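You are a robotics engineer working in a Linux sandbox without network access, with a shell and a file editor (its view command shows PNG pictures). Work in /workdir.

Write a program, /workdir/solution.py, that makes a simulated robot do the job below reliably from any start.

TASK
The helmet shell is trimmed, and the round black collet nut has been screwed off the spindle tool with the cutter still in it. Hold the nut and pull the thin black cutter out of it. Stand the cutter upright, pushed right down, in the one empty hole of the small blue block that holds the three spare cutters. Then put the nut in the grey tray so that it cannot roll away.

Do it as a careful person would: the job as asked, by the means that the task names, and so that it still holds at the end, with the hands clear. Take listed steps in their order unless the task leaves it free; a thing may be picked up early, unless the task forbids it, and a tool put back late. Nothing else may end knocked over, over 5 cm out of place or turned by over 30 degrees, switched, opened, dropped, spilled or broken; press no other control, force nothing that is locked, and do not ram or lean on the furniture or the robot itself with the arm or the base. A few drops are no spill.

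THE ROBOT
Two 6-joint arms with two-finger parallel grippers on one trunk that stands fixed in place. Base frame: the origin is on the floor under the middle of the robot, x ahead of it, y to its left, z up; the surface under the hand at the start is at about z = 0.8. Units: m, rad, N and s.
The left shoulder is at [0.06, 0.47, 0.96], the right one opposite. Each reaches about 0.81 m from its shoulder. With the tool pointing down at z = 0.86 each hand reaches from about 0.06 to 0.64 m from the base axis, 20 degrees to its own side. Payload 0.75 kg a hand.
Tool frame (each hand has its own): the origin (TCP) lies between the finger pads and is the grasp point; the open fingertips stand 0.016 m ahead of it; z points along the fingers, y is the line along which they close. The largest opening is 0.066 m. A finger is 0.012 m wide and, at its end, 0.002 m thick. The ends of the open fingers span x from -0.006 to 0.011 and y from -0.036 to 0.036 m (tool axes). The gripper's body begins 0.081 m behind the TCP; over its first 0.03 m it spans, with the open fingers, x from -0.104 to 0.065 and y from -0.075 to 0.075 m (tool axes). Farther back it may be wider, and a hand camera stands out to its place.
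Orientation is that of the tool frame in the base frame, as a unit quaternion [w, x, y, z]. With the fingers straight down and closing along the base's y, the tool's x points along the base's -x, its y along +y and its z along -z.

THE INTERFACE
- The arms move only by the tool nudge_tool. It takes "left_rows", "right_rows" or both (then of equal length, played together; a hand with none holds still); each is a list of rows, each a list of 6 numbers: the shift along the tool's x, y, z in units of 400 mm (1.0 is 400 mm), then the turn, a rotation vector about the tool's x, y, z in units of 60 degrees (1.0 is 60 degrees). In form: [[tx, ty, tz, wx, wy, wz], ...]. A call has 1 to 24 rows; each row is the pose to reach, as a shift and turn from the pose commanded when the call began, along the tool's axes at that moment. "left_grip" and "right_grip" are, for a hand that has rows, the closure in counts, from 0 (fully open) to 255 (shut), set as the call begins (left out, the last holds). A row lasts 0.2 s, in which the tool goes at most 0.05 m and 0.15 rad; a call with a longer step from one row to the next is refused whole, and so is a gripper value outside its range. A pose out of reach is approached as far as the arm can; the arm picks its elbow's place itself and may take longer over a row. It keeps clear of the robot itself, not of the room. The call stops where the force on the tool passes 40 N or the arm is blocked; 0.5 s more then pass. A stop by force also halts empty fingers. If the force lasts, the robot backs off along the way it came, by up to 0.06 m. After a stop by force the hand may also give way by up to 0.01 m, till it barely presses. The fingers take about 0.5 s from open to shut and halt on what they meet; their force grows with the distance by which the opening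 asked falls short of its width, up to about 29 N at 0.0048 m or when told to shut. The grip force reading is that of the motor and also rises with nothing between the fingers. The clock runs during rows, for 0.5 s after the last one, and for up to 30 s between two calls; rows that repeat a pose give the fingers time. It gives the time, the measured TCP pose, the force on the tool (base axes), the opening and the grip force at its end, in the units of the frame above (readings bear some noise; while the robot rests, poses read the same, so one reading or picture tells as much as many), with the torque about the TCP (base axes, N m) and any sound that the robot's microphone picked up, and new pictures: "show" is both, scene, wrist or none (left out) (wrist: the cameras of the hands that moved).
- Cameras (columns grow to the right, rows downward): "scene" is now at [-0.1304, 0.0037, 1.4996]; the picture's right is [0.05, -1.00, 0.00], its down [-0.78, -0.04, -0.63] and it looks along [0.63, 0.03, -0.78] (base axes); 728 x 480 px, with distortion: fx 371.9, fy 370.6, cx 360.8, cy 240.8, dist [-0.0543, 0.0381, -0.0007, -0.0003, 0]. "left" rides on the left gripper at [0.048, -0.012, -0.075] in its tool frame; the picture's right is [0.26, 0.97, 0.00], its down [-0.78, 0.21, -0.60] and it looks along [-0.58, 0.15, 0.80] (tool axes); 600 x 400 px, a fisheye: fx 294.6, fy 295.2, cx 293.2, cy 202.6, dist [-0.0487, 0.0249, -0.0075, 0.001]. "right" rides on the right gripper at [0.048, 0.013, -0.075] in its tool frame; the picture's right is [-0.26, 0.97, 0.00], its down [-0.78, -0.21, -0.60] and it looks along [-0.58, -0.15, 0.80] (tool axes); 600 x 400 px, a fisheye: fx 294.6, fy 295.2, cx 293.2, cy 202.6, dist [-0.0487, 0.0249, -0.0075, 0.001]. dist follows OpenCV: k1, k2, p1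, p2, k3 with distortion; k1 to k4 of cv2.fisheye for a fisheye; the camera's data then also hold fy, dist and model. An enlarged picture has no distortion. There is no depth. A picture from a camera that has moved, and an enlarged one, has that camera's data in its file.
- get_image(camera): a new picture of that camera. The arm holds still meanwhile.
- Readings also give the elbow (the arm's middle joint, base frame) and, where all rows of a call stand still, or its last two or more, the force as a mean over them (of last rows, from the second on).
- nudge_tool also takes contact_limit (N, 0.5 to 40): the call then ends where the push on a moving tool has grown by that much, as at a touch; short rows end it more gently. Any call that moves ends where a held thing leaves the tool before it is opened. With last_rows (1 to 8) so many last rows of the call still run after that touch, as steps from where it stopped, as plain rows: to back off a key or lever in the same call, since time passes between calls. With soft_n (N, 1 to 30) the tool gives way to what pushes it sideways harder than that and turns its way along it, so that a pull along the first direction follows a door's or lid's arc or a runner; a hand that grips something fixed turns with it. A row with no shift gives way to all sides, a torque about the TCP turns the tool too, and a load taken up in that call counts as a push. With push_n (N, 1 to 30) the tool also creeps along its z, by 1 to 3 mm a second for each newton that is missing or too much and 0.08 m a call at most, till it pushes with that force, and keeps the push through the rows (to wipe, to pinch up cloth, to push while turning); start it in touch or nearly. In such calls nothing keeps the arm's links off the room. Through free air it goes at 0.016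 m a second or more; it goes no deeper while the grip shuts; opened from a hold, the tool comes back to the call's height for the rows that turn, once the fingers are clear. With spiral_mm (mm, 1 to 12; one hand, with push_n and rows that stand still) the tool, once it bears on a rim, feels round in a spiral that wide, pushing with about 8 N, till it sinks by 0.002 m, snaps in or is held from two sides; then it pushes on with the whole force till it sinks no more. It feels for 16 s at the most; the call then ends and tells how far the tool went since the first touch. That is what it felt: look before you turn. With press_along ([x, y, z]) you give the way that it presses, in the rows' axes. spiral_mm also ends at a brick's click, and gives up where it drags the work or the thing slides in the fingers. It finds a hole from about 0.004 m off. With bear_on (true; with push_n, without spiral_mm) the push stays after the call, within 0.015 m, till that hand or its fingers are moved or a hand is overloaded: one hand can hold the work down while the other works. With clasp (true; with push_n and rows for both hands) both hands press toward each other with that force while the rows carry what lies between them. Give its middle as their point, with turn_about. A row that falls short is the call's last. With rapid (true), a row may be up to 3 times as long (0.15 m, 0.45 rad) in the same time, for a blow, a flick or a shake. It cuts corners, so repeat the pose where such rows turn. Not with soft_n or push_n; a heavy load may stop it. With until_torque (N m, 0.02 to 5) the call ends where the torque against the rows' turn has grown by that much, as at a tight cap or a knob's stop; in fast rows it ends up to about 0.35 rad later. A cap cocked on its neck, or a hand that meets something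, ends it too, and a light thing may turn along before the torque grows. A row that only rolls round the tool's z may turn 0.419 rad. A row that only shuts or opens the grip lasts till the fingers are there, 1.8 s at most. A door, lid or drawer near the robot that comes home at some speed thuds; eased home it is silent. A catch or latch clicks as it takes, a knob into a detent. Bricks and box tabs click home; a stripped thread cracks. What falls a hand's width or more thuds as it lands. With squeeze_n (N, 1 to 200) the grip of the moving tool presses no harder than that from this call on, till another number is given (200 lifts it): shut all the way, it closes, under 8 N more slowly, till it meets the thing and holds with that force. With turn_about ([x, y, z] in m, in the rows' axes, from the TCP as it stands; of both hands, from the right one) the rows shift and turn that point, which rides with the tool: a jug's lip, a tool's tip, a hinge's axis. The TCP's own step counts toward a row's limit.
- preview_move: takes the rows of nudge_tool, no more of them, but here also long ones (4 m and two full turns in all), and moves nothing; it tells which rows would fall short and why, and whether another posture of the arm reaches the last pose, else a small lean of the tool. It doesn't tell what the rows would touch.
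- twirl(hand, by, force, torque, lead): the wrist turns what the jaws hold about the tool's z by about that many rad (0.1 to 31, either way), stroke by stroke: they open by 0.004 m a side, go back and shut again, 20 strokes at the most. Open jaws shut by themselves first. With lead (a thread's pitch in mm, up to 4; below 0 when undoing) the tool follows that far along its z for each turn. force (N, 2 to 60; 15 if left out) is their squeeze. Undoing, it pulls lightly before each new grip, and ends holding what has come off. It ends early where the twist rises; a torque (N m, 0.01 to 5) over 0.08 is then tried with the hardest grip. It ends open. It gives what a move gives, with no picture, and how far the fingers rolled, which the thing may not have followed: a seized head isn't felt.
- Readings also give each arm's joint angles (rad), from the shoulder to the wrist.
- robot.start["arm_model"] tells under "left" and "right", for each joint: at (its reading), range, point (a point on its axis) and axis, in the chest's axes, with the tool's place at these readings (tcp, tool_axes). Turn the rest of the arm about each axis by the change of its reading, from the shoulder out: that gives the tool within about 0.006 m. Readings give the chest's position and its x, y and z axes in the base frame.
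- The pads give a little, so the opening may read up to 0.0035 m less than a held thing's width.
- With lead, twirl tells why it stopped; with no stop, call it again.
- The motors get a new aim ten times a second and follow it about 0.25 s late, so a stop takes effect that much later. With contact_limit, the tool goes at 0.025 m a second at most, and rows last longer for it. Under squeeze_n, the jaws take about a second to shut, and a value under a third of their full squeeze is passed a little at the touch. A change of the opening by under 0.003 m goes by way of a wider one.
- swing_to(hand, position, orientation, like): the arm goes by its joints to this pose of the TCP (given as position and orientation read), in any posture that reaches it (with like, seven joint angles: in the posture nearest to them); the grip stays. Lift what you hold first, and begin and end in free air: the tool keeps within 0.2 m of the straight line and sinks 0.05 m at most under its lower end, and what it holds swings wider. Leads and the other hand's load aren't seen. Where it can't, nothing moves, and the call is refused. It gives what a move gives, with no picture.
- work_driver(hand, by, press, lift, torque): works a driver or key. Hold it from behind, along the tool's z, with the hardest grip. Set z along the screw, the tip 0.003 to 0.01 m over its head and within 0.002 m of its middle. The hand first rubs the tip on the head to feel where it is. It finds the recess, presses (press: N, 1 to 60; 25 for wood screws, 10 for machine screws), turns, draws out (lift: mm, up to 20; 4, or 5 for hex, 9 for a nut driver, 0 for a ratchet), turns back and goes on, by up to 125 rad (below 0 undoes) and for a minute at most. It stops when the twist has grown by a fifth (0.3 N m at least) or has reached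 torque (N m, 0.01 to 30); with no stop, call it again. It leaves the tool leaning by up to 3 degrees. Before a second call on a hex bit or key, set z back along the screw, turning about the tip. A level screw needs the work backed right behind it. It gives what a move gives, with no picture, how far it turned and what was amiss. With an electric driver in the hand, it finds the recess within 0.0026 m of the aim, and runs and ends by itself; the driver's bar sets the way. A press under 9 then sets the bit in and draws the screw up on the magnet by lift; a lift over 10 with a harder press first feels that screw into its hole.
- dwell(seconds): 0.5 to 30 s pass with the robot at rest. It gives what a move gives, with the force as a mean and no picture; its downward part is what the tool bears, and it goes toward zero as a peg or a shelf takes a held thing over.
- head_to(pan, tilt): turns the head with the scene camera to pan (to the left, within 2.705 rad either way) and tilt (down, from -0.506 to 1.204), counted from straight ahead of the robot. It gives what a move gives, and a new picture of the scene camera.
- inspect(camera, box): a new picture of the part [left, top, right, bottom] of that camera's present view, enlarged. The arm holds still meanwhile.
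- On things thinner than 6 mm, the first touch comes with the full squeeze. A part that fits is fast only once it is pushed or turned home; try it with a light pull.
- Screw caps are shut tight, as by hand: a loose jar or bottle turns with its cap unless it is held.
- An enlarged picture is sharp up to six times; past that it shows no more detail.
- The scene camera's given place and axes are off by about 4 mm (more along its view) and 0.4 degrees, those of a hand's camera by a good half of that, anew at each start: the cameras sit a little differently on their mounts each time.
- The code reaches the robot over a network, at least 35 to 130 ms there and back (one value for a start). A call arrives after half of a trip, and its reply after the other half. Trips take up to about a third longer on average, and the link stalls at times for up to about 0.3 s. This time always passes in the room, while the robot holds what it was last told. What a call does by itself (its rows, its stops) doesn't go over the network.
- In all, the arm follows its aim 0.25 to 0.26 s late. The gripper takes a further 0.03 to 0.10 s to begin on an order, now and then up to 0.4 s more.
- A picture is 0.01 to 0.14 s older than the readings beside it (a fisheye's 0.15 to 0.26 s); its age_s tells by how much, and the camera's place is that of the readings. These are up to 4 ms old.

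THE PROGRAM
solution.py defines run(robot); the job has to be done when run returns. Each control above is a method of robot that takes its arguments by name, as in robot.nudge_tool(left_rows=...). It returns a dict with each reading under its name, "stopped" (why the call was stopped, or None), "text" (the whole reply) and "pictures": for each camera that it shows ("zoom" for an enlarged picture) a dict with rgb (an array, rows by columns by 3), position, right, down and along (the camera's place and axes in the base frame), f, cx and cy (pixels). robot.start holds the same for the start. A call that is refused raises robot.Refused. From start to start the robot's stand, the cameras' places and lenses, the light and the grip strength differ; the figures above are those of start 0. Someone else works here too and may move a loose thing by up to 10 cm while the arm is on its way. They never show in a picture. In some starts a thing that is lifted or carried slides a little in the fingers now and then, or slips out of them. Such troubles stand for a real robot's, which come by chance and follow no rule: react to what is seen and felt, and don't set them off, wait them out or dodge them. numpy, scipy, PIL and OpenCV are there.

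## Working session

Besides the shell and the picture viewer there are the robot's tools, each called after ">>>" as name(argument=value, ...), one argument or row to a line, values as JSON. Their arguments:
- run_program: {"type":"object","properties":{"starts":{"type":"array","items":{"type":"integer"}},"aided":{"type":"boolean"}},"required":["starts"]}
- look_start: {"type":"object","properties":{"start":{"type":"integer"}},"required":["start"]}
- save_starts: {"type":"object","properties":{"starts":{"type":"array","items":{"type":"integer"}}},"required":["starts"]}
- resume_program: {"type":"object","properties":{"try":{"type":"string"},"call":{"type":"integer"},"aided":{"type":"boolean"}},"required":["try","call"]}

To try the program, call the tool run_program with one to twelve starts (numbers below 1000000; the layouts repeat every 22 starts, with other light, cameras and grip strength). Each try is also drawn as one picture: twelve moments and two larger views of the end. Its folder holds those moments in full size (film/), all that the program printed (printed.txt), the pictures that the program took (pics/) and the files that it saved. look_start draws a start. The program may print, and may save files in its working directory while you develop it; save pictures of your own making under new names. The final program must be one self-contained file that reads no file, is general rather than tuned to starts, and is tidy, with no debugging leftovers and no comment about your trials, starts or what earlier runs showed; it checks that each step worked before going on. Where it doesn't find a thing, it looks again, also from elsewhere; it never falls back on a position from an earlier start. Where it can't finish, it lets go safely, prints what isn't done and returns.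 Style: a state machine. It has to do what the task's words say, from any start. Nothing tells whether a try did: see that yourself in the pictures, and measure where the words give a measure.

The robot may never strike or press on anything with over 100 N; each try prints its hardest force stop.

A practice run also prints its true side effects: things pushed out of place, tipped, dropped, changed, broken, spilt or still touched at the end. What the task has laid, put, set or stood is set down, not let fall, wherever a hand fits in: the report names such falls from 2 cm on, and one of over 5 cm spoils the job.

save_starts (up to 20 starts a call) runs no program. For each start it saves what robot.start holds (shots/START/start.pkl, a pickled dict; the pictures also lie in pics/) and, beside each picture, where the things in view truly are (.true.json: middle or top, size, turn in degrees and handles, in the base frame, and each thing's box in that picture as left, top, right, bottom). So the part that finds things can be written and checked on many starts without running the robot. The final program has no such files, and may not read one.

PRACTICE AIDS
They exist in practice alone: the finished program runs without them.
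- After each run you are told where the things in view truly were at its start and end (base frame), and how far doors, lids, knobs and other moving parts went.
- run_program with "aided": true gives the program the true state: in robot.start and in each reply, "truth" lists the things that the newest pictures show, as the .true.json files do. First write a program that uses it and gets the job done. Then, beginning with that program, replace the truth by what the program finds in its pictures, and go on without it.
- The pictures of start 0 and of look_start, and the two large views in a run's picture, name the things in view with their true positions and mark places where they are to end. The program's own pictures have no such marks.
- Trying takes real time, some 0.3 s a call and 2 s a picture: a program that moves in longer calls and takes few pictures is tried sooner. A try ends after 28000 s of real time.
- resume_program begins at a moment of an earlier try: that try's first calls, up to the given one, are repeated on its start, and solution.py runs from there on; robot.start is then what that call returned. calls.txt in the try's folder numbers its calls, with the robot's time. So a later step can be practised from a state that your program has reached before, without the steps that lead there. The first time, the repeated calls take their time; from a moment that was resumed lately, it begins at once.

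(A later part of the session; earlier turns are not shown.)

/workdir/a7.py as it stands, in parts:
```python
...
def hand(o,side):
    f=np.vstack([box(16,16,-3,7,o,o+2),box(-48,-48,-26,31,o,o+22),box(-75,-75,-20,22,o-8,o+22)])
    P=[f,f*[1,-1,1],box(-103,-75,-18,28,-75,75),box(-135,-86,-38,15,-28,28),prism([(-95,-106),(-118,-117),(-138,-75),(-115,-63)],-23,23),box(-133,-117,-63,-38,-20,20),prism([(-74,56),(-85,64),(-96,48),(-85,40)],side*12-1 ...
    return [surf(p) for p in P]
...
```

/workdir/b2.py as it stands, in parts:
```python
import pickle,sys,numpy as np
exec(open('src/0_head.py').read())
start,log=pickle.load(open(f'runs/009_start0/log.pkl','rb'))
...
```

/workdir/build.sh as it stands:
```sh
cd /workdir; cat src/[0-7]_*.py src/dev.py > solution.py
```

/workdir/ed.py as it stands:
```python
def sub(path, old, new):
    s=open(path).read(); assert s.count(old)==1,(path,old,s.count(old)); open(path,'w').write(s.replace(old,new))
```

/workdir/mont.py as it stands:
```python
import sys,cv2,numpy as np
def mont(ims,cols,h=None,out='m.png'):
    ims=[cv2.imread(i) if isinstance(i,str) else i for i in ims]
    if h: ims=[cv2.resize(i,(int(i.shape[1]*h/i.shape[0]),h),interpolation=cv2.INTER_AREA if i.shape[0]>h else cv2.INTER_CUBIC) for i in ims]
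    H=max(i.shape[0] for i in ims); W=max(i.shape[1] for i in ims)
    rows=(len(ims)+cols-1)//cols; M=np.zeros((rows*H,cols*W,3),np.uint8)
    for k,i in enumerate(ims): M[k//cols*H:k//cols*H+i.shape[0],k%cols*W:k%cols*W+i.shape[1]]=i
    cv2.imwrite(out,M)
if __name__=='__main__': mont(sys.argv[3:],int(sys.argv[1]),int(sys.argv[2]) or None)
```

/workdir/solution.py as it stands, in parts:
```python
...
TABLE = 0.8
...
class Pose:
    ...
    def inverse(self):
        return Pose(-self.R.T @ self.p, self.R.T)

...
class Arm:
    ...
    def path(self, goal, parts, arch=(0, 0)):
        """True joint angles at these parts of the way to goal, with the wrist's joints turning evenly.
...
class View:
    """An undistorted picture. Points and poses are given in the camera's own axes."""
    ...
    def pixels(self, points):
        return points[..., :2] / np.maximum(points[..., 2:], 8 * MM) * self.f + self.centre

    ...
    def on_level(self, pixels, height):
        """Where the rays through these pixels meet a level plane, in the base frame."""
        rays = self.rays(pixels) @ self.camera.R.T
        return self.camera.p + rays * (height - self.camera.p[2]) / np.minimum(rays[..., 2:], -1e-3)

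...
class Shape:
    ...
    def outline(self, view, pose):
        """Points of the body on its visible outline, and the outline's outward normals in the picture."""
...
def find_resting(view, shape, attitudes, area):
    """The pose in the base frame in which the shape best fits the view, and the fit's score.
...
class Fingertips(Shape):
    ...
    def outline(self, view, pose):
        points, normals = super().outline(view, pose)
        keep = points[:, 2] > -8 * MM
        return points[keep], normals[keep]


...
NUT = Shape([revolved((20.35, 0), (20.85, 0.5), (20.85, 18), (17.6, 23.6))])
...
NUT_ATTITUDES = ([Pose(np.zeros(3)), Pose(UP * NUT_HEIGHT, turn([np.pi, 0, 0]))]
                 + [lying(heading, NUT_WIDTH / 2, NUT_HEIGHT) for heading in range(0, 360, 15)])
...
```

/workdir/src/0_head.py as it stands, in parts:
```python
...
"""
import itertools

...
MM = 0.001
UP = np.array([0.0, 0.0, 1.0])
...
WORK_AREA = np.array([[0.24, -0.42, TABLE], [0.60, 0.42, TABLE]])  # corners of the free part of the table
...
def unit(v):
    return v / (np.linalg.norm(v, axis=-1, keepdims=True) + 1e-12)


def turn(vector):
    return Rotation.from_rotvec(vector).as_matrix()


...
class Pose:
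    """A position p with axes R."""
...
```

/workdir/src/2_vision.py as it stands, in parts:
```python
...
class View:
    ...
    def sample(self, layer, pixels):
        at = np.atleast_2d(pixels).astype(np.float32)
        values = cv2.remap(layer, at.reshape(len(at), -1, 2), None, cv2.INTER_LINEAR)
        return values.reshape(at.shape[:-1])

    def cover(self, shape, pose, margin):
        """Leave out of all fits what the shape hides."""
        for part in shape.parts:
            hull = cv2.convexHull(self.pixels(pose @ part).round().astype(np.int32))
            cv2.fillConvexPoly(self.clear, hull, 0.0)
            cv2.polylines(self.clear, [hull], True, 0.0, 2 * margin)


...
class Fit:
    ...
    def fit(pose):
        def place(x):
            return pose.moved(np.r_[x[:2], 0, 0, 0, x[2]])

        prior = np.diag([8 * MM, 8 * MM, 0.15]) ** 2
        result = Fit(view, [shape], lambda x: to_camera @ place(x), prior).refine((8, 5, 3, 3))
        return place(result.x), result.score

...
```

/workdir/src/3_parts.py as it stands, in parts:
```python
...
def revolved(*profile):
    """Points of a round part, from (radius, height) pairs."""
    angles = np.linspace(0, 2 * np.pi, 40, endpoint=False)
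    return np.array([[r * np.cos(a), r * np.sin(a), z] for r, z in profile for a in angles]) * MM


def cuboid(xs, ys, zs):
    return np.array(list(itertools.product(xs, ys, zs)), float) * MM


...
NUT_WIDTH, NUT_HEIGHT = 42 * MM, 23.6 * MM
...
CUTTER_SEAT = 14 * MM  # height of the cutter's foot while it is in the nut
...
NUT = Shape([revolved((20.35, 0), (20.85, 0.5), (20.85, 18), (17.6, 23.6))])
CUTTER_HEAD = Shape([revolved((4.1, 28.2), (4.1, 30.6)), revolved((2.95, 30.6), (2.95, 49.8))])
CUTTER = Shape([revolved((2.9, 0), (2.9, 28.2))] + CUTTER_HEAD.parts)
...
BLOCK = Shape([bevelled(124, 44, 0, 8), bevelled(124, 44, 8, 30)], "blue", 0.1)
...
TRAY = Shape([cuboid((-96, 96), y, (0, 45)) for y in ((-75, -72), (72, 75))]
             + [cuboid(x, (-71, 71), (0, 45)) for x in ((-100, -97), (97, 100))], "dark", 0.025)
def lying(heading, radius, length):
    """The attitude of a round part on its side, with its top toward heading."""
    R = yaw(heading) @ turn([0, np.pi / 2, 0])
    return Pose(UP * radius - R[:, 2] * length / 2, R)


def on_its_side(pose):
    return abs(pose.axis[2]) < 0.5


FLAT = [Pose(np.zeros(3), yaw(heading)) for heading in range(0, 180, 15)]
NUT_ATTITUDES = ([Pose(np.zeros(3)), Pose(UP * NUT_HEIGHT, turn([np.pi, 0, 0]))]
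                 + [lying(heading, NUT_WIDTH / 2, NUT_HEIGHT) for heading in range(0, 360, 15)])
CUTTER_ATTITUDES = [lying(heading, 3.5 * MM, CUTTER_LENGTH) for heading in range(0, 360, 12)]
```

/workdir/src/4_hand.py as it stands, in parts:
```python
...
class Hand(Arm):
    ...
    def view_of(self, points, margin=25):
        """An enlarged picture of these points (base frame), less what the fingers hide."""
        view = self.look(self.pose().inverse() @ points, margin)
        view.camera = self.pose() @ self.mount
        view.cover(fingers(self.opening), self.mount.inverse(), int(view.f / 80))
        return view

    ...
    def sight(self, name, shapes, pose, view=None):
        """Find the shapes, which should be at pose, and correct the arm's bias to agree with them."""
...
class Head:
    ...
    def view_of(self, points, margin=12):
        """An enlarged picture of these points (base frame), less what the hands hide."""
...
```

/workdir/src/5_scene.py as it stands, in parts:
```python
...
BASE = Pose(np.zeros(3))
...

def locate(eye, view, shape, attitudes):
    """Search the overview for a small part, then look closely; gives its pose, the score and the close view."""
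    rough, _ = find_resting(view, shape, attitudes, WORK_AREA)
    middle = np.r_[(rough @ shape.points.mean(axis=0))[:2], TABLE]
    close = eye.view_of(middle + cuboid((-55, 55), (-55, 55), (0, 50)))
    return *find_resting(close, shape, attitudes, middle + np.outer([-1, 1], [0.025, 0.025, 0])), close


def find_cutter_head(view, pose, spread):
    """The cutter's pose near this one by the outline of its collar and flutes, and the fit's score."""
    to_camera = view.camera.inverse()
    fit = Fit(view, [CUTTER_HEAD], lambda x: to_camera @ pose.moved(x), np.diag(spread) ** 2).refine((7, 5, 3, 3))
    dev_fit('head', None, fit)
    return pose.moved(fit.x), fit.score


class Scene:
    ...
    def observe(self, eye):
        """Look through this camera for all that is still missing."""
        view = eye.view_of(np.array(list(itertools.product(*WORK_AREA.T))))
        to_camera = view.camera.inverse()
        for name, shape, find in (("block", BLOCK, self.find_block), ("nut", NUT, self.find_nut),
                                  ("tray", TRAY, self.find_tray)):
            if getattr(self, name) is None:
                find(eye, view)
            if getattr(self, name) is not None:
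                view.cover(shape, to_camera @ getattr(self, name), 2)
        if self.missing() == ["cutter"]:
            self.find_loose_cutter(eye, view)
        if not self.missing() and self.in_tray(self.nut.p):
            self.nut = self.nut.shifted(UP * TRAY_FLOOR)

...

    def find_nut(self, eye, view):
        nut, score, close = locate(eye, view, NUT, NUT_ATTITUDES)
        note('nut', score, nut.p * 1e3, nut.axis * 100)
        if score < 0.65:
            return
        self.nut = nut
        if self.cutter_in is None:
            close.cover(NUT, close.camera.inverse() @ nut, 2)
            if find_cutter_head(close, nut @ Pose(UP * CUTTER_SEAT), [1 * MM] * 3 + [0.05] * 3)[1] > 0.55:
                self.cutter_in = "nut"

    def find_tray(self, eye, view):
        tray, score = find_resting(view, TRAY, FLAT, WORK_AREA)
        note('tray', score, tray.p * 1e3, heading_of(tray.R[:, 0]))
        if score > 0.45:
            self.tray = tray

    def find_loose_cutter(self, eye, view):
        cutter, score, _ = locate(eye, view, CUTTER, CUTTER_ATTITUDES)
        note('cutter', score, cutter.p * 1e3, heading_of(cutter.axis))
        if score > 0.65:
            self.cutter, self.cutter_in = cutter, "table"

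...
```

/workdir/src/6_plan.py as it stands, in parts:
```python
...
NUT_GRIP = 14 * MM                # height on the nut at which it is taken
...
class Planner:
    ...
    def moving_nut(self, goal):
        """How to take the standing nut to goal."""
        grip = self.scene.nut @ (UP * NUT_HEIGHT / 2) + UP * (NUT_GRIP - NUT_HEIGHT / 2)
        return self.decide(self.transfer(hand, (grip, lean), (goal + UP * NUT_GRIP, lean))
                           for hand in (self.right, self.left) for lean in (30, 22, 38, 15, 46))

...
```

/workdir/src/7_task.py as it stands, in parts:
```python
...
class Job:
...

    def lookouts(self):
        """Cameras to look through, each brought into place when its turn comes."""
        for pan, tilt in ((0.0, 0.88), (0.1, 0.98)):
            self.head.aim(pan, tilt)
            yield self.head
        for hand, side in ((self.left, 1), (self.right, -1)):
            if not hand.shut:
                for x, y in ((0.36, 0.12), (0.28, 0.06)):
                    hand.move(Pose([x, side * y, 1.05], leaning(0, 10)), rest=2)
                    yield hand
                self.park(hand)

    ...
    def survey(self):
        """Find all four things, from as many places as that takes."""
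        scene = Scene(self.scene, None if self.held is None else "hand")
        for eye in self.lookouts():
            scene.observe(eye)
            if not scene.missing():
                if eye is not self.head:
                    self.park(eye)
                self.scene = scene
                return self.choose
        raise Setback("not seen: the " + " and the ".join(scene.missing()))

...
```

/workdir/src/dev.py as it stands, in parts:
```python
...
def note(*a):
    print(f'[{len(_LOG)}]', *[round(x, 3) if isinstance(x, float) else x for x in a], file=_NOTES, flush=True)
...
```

View /workdir/m.png

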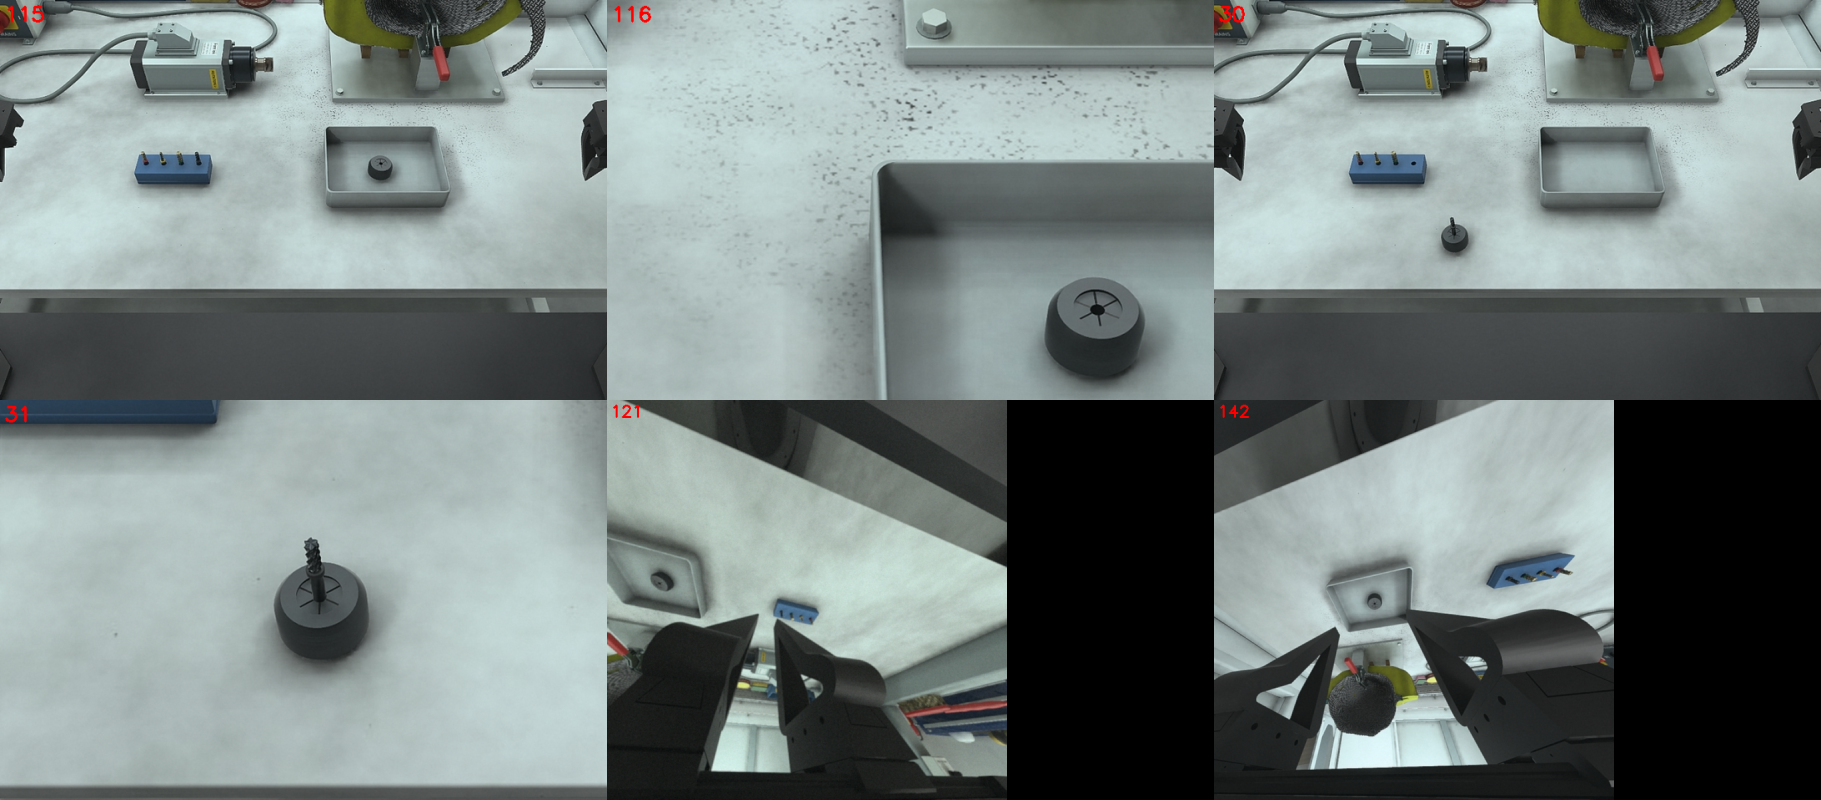

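```bash
cd /workdir && cat > dv.py <<'E'
import pickle,sys,glob,os,time,numpy as np
sys.path.insert(0,'/workdir')
from mont import mont
os.makedirs('/tmp/w',exist_ok=True); _src=open('/workdir/solution.py').read(); os.chdir('/tmp/w'); exec(_src); os.chdir('/workdir')
np.set_printoptions(precision=2,suppress=True,linewidth=220)
def dev_fit(*a): pass
def load(run): return pickle.load(open(f'/workdir/runs/{run}/log.pkl','rb'))
def overlay(pic,view,items,z=2,crop=True,pad=25):
    rgb=cv2.resize(pic['rgb'],view.clear.shape[::-1],interpolation=cv2.INTER_AREA)
    im=cv2.resize(np.ascontiguousarray(rgb[...,::-1]),None,fx=z,fy=z,interpolation=cv2.INTER_CUBIC); A=[]
    for sh,pose in items:
        P,_=sh.outline(view,pose); px=view.pixels(pose@P); A.append(px)
        for u in px: cv2.circle(im,tuple(np.round(((u+0.5)*z-0.5)*8).astype(int)),6,(0,0,255),-1,cv2.LINE_AA,3)
    A=np.vstack(A)
    if crop and len(A):
        a=np.clip((A.min(0)-pad)*z,0,None).astype(int); b=((A.max(0)+pad)*z).astype(int); im=im[a[1]:b[1],a[0]:b[0]]
    return im
def truth(rep,name): return [t for t in rep['truth'] if t['name']==name][0]
E
cat > b10.py <<'E'
from dv import *
ims=[]
for run,idx in (('012_start2',(7,31,88,116)),('012_start5',(7,21,38)),('012_start7',(7,33,90))):
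    start,log=load(run)
    for i in idx:
        p=log[i-1][2]['pictures']['zoom']; v=View(p,1500)
        mid=v.on_level(np.array(v.clear.shape[::-1])/2.,TABLE+0.025); mid[2]=TABLE
        area=mid+np.outer([-1,1],[0.1,0.1,0]) if i!=116 else np.array([[0.44,-0.16,TABLE],[0.49,-0.11,TABLE]])
        out=[]
        for att in (NUT_ATTITUDES[:1],NUT_ATTITUDES[1:2],NUT_ATTITUDES[2:]):
            t=time.time(); pose,sc=find_resting(v,NUT,att,area); out.append((round(sc,2),round(time.time()-t,2)))
            if len(att)>1 or att[0] is NUT_ATTITUDES[0]: ims.append(overlay(p,v,[(NUT,v.camera.inverse()@pose)],3,pad=12))
        print(run,i,v.f,out)
mont(ims,7,250)
E
python3 b10.py
```

```text
012_start2 7 1500.0 [(0.96, 0.02), (0.91, 0.01), (0.86, 0.2)]
012_start2 31 1500.0 [(0.85, 0.01), (0.85, 0.01), (0.63, 0.24)]
012_start2 88 1500.0 [(0.9, 0.01), (0.85, 0.01), (0.69, 0.24)]
012_start2 116 1500.0 [(0.86, 0.01), (0.83, 0.01), (0.77, 0.19)]
012_start5 7 1500.0 [(0.88, 0.01), (0.91, 0.01), (0.85, 0.21)]
012_start5 21 1500.0 [(0.9, 0.01), (0.9, 0.01), (0.81, 0.2)]
012_start5 38 1500.0 [(0.86, 0.01), (0.9, 0.01), (0.76, 0.21)]
012_start7 7 1500.0 [(0.95, 0.01), (0.9, 0.01), (0.86, 0.21)]
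012_start7 33 1500.0 [(0.86, 0.01), (0.85, 0.01), (0.68, 0.24)]
012_start7 90 1500.0 [(0.89, 0.01), (0.91, 0.01), (0.63, 0.24)]
```

View /workdir/m.png

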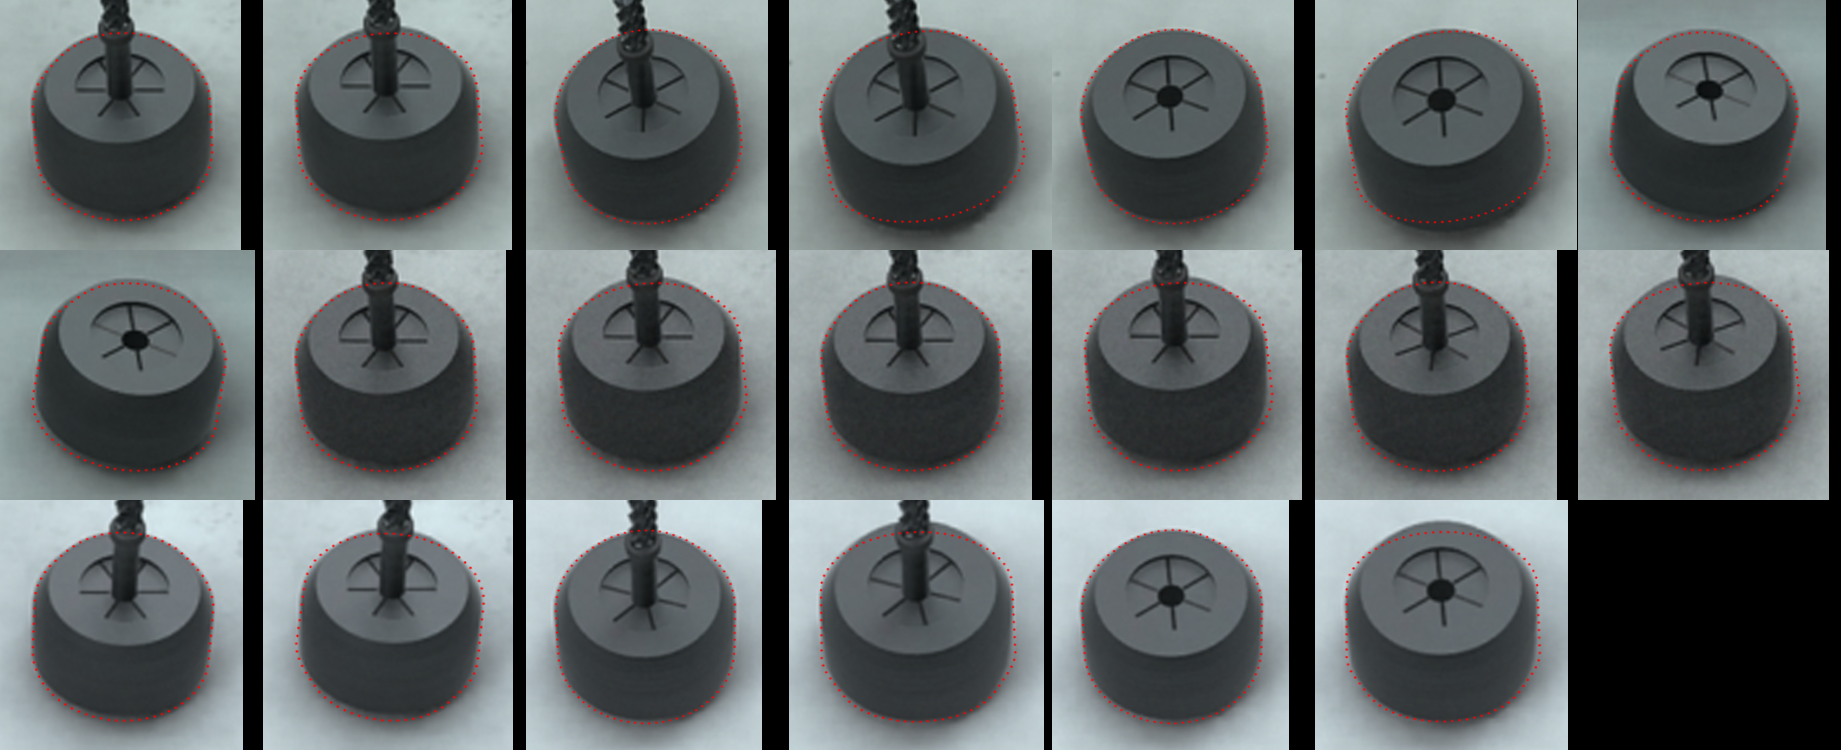

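```bash
cd /workdir && python3 - <<'E'
from ed import sub
sub('src/3_parts.py','''NUT_ATTITUDES = ([Pose(np.zeros(3)), Pose(UP * NUT_HEIGHT, turn([np.pi, 0, 0]))]
                 + [lying(heading, NUT_WIDTH / 2, NUT_HEIGHT) for heading in range(0, 360, 15)])
CUTTER_ATTITUDES = [''','''NUT_LYING = [lying(heading, NUT_WIDTH / 2, NUT_HEIGHT) for heading in range(0, 360, 15)]
CUTTER_LYING = [''')
sub('src/3_parts.py','''CUTTER_HEAD = Shape''','''NUT_SURFACE = revolved((20.85, 4), (20.85, 9), (20.85, 14), (13, 23.6), (15.5, 23.6), (16, 0), (18.5, 0))
NUT_NORMALS = revolved((1, 0), (1, 0), (1, 0), (0, 1), (0, 1), (0, -1), (0, -1)) / MM
CUTTER_HEAD = Shape''')
s=open('src/5_scene.py').read()
a=s.index('def locate('); b=s.index('def find_cutter_head')
s=s[:a]+'''def close_up(eye, view, shape, attitudes):
    """Search the overview for a small part; gives a close view of the likeliest place, and the area about it."""
    rough, _ = find_resting(view, shape, attitudes, WORK_AREA)
    middle = np.r_[(rough @ shape.points.mean(axis=0))[:2], TABLE]
    return eye.view_of(middle + cuboid((-55, 55), (-55, 55), (0, 50))), middle + np.outer([-1, 1], [0.025, 0.025, 0])


def lit_from_above(view, nut):
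    """How closely the brightness of the nut's surface follows its upward tilt, if the nut is at this pose."""
    points, normals = nut @ NUT_SURFACE, NUT_NORMALS @ nut.R.T
    facing = (unit(view.camera.p - points) * normals).sum(axis=1) > 0.3
    dark = view.sample(view.layers["dark"], view.pixels(view.camera.inverse() @ points[facing]))
    tilt = normals[facing, 2]
    return float(-unit(dark - dark.mean()) @ unit(tilt - tilt.mean()))


'''+s[b:]
a=s.index('    def find_nut('); b=s.index('    def find_tray')
s=s[:a]+'''    def find_nut(self, eye, view):
        """Standing and lying, the nut can have much the same outline; its shading tells the two apart."""
        close, area = close_up(eye, view, NUT, [BASE] + NUT_LYING[:12:3])
        found = [find_resting(close, NUT, attitudes, area) for attitudes in ([BASE], NUT_LYING)]
        nut, score = max(found, key=lambda fit: fit[1] + lit_from_above(close, fit[0]))
        note('nut', nut.p * 1e3, nut.axis * 100, [(round(f[1], 2), round(lit_from_above(close, f[0]), 2)) for f in found])
        if score < 0.7:
            return
        self.nut = nut
        close.cover(NUT, close.camera.inverse() @ nut, 2)
        either_way = [nut, nut @ Pose(UP * NUT_HEIGHT, turn([np.pi, 0, 0]))]
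        for pose in either_way[:1 + on_its_side(nut)]:
            seat = pose @ Pose(UP * CUTTER_SEAT)
            if self.cutter_in is None and find_cutter_head(close, seat, [1 * MM] * 3 + [0.05] * 3)[1] > 0.55:
                self.nut, self.cutter_in = pose, "nut"

'''+s[b:]
open('src/5_scene.py','w').write(s)
sub('src/5_scene.py','''(("block", BLOCK, self.find_block), ("nut", NUT, self.find_nut),
                                  ("tray", TRAY, self.find_tray)):''','''(("block", BLOCK, self.find_block), ("tray", TRAY, self.find_tray),
                                  ("nut", NUT, self.find_nut)):''')
sub('src/5_scene.py','''        cutter, score, _ = locate(eye, view, CUTTER, CUTTER_ATTITUDES)
''','''        close, area = close_up(eye, view, CUTTER, CUTTER_LYING[:15])
        cutter, score = find_resting(close, CUTTER, CUTTER_LYING, area)
''')
sub('src/7_task.py','''    def lookouts(self):''','''    def lookouts(self, scene):''')
sub('src/7_task.py','''rest=2)
                    yield hand''','''rest=2)
                    if scene.block is not None:
                        with contextlib.suppress(Setback):
                            hand.sight("block", [BLOCK], scene.block)
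                    yield hand''')
sub('src/7_task.py','self.lookouts():','self.lookouts(scene):')
sub('src/0_head.py','import itertools','import contextlib\nimport itertools')
sub('src/6_plan.py','''        grip = self.scene.nut @ (UP * NUT_HEIGHT / 2) + UP * (NUT_GRIP - NUT_HEIGHT / 2)
''','''        grip = self.scene.nut.p + UP * NUT_GRIP
''')
E
sh build.sh; cat > b10.py <<'E'
from dv import *
for run,idx in (('012_start2',(7,31,88,116)),('012_start5',(7,21,38)),('012_start7',(7,33,90))):
    start,log=load(run)
    for i in idx:
        p=log[i-1][2]['pictures']['zoom']; v=View(p,1500)
        mid=v.on_level(np.array(v.clear.shape[::-1])/2.,TABLE+0.025); mid[2]=TABLE
        area=mid+np.outer([-1,1],[0.1,0.1,0]) if i!=116 else np.array([[0.44,-0.16,TABLE],[0.49,-0.11,TABLE]])
        out=[]
        for att in ([BASE],NUT_LYING):
            pose,sc=find_resting(v,NUT,att,area); out.append((round(sc,2),round(lit_from_above(v,pose),2)))
        print(run,i,v.f,out)
for run,i in (('012_start2',115),('012_start7',113),('012_start2',30)):
    start,log=load(run); v=View(log[i-1][2]['pictures']['zoom'],1500)
    for sh in (BLOCK,TRAY):
        pose,sc=find_resting(v,sh,FLAT,WORK_AREA); v.cover(sh,v.camera.inverse()@pose,2); print(pose.p,sc)
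    pose,sc=find_resting(v,NUT,[BASE]+NUT_LYING[:12:3],WORK_AREA); print('nut',pose.p,sc)
E
python3 b10.py
```

```text
012_start2 7 1500.0 [(0.96, 0.89), (0.86, 0.64)]
012_start2 31 1500.0 [(0.85, 0.87), (0.63, 0.42)]
012_start2 88 1500.0 [(0.9, 0.99), (0.69, 0.38)]
012_start2 116 1500.0 [(0.86, 0.99), (0.77, 0.46)]
012_start5 7 1500.0 [(0.88, 0.89), (0.85, 0.65)]
012_start5 21 1500.0 [(0.9, 0.88), (0.81, 0.65)]
012_start5 38 1500.0 [(0.86, 0.88), (0.76, 0.66)]
012_start7 7 1500.0 [(0.95, 0.89), (0.86, 0.6)]
012_start7 33 1500.0 [(0.86, 0.83), (0.68, 0.57)]
012_start7 90 1500.0 [(0.89, 0.99), (0.63, 0.59)]
[0.45 0.23 0.8 ] 1.0
[ 0.45 -0.14  0.8 ] 0.8581314878892734
nut [ 0.46 -0.13  0.8 ] 1.0
[0.45 0.12 0.8 ] 1.0
[ 0.46 -0.24  0.8 ] 0.8304498269896193
nut [ 0.47 -0.23  0.8 ] 1.0
[0.45 0.22 0.8 ] 0.9887640449438202
[ 0.45 -0.14  0.8 ] 0.7697594501718213
nut [0.32 0.1  0.8 ] 1.0
```

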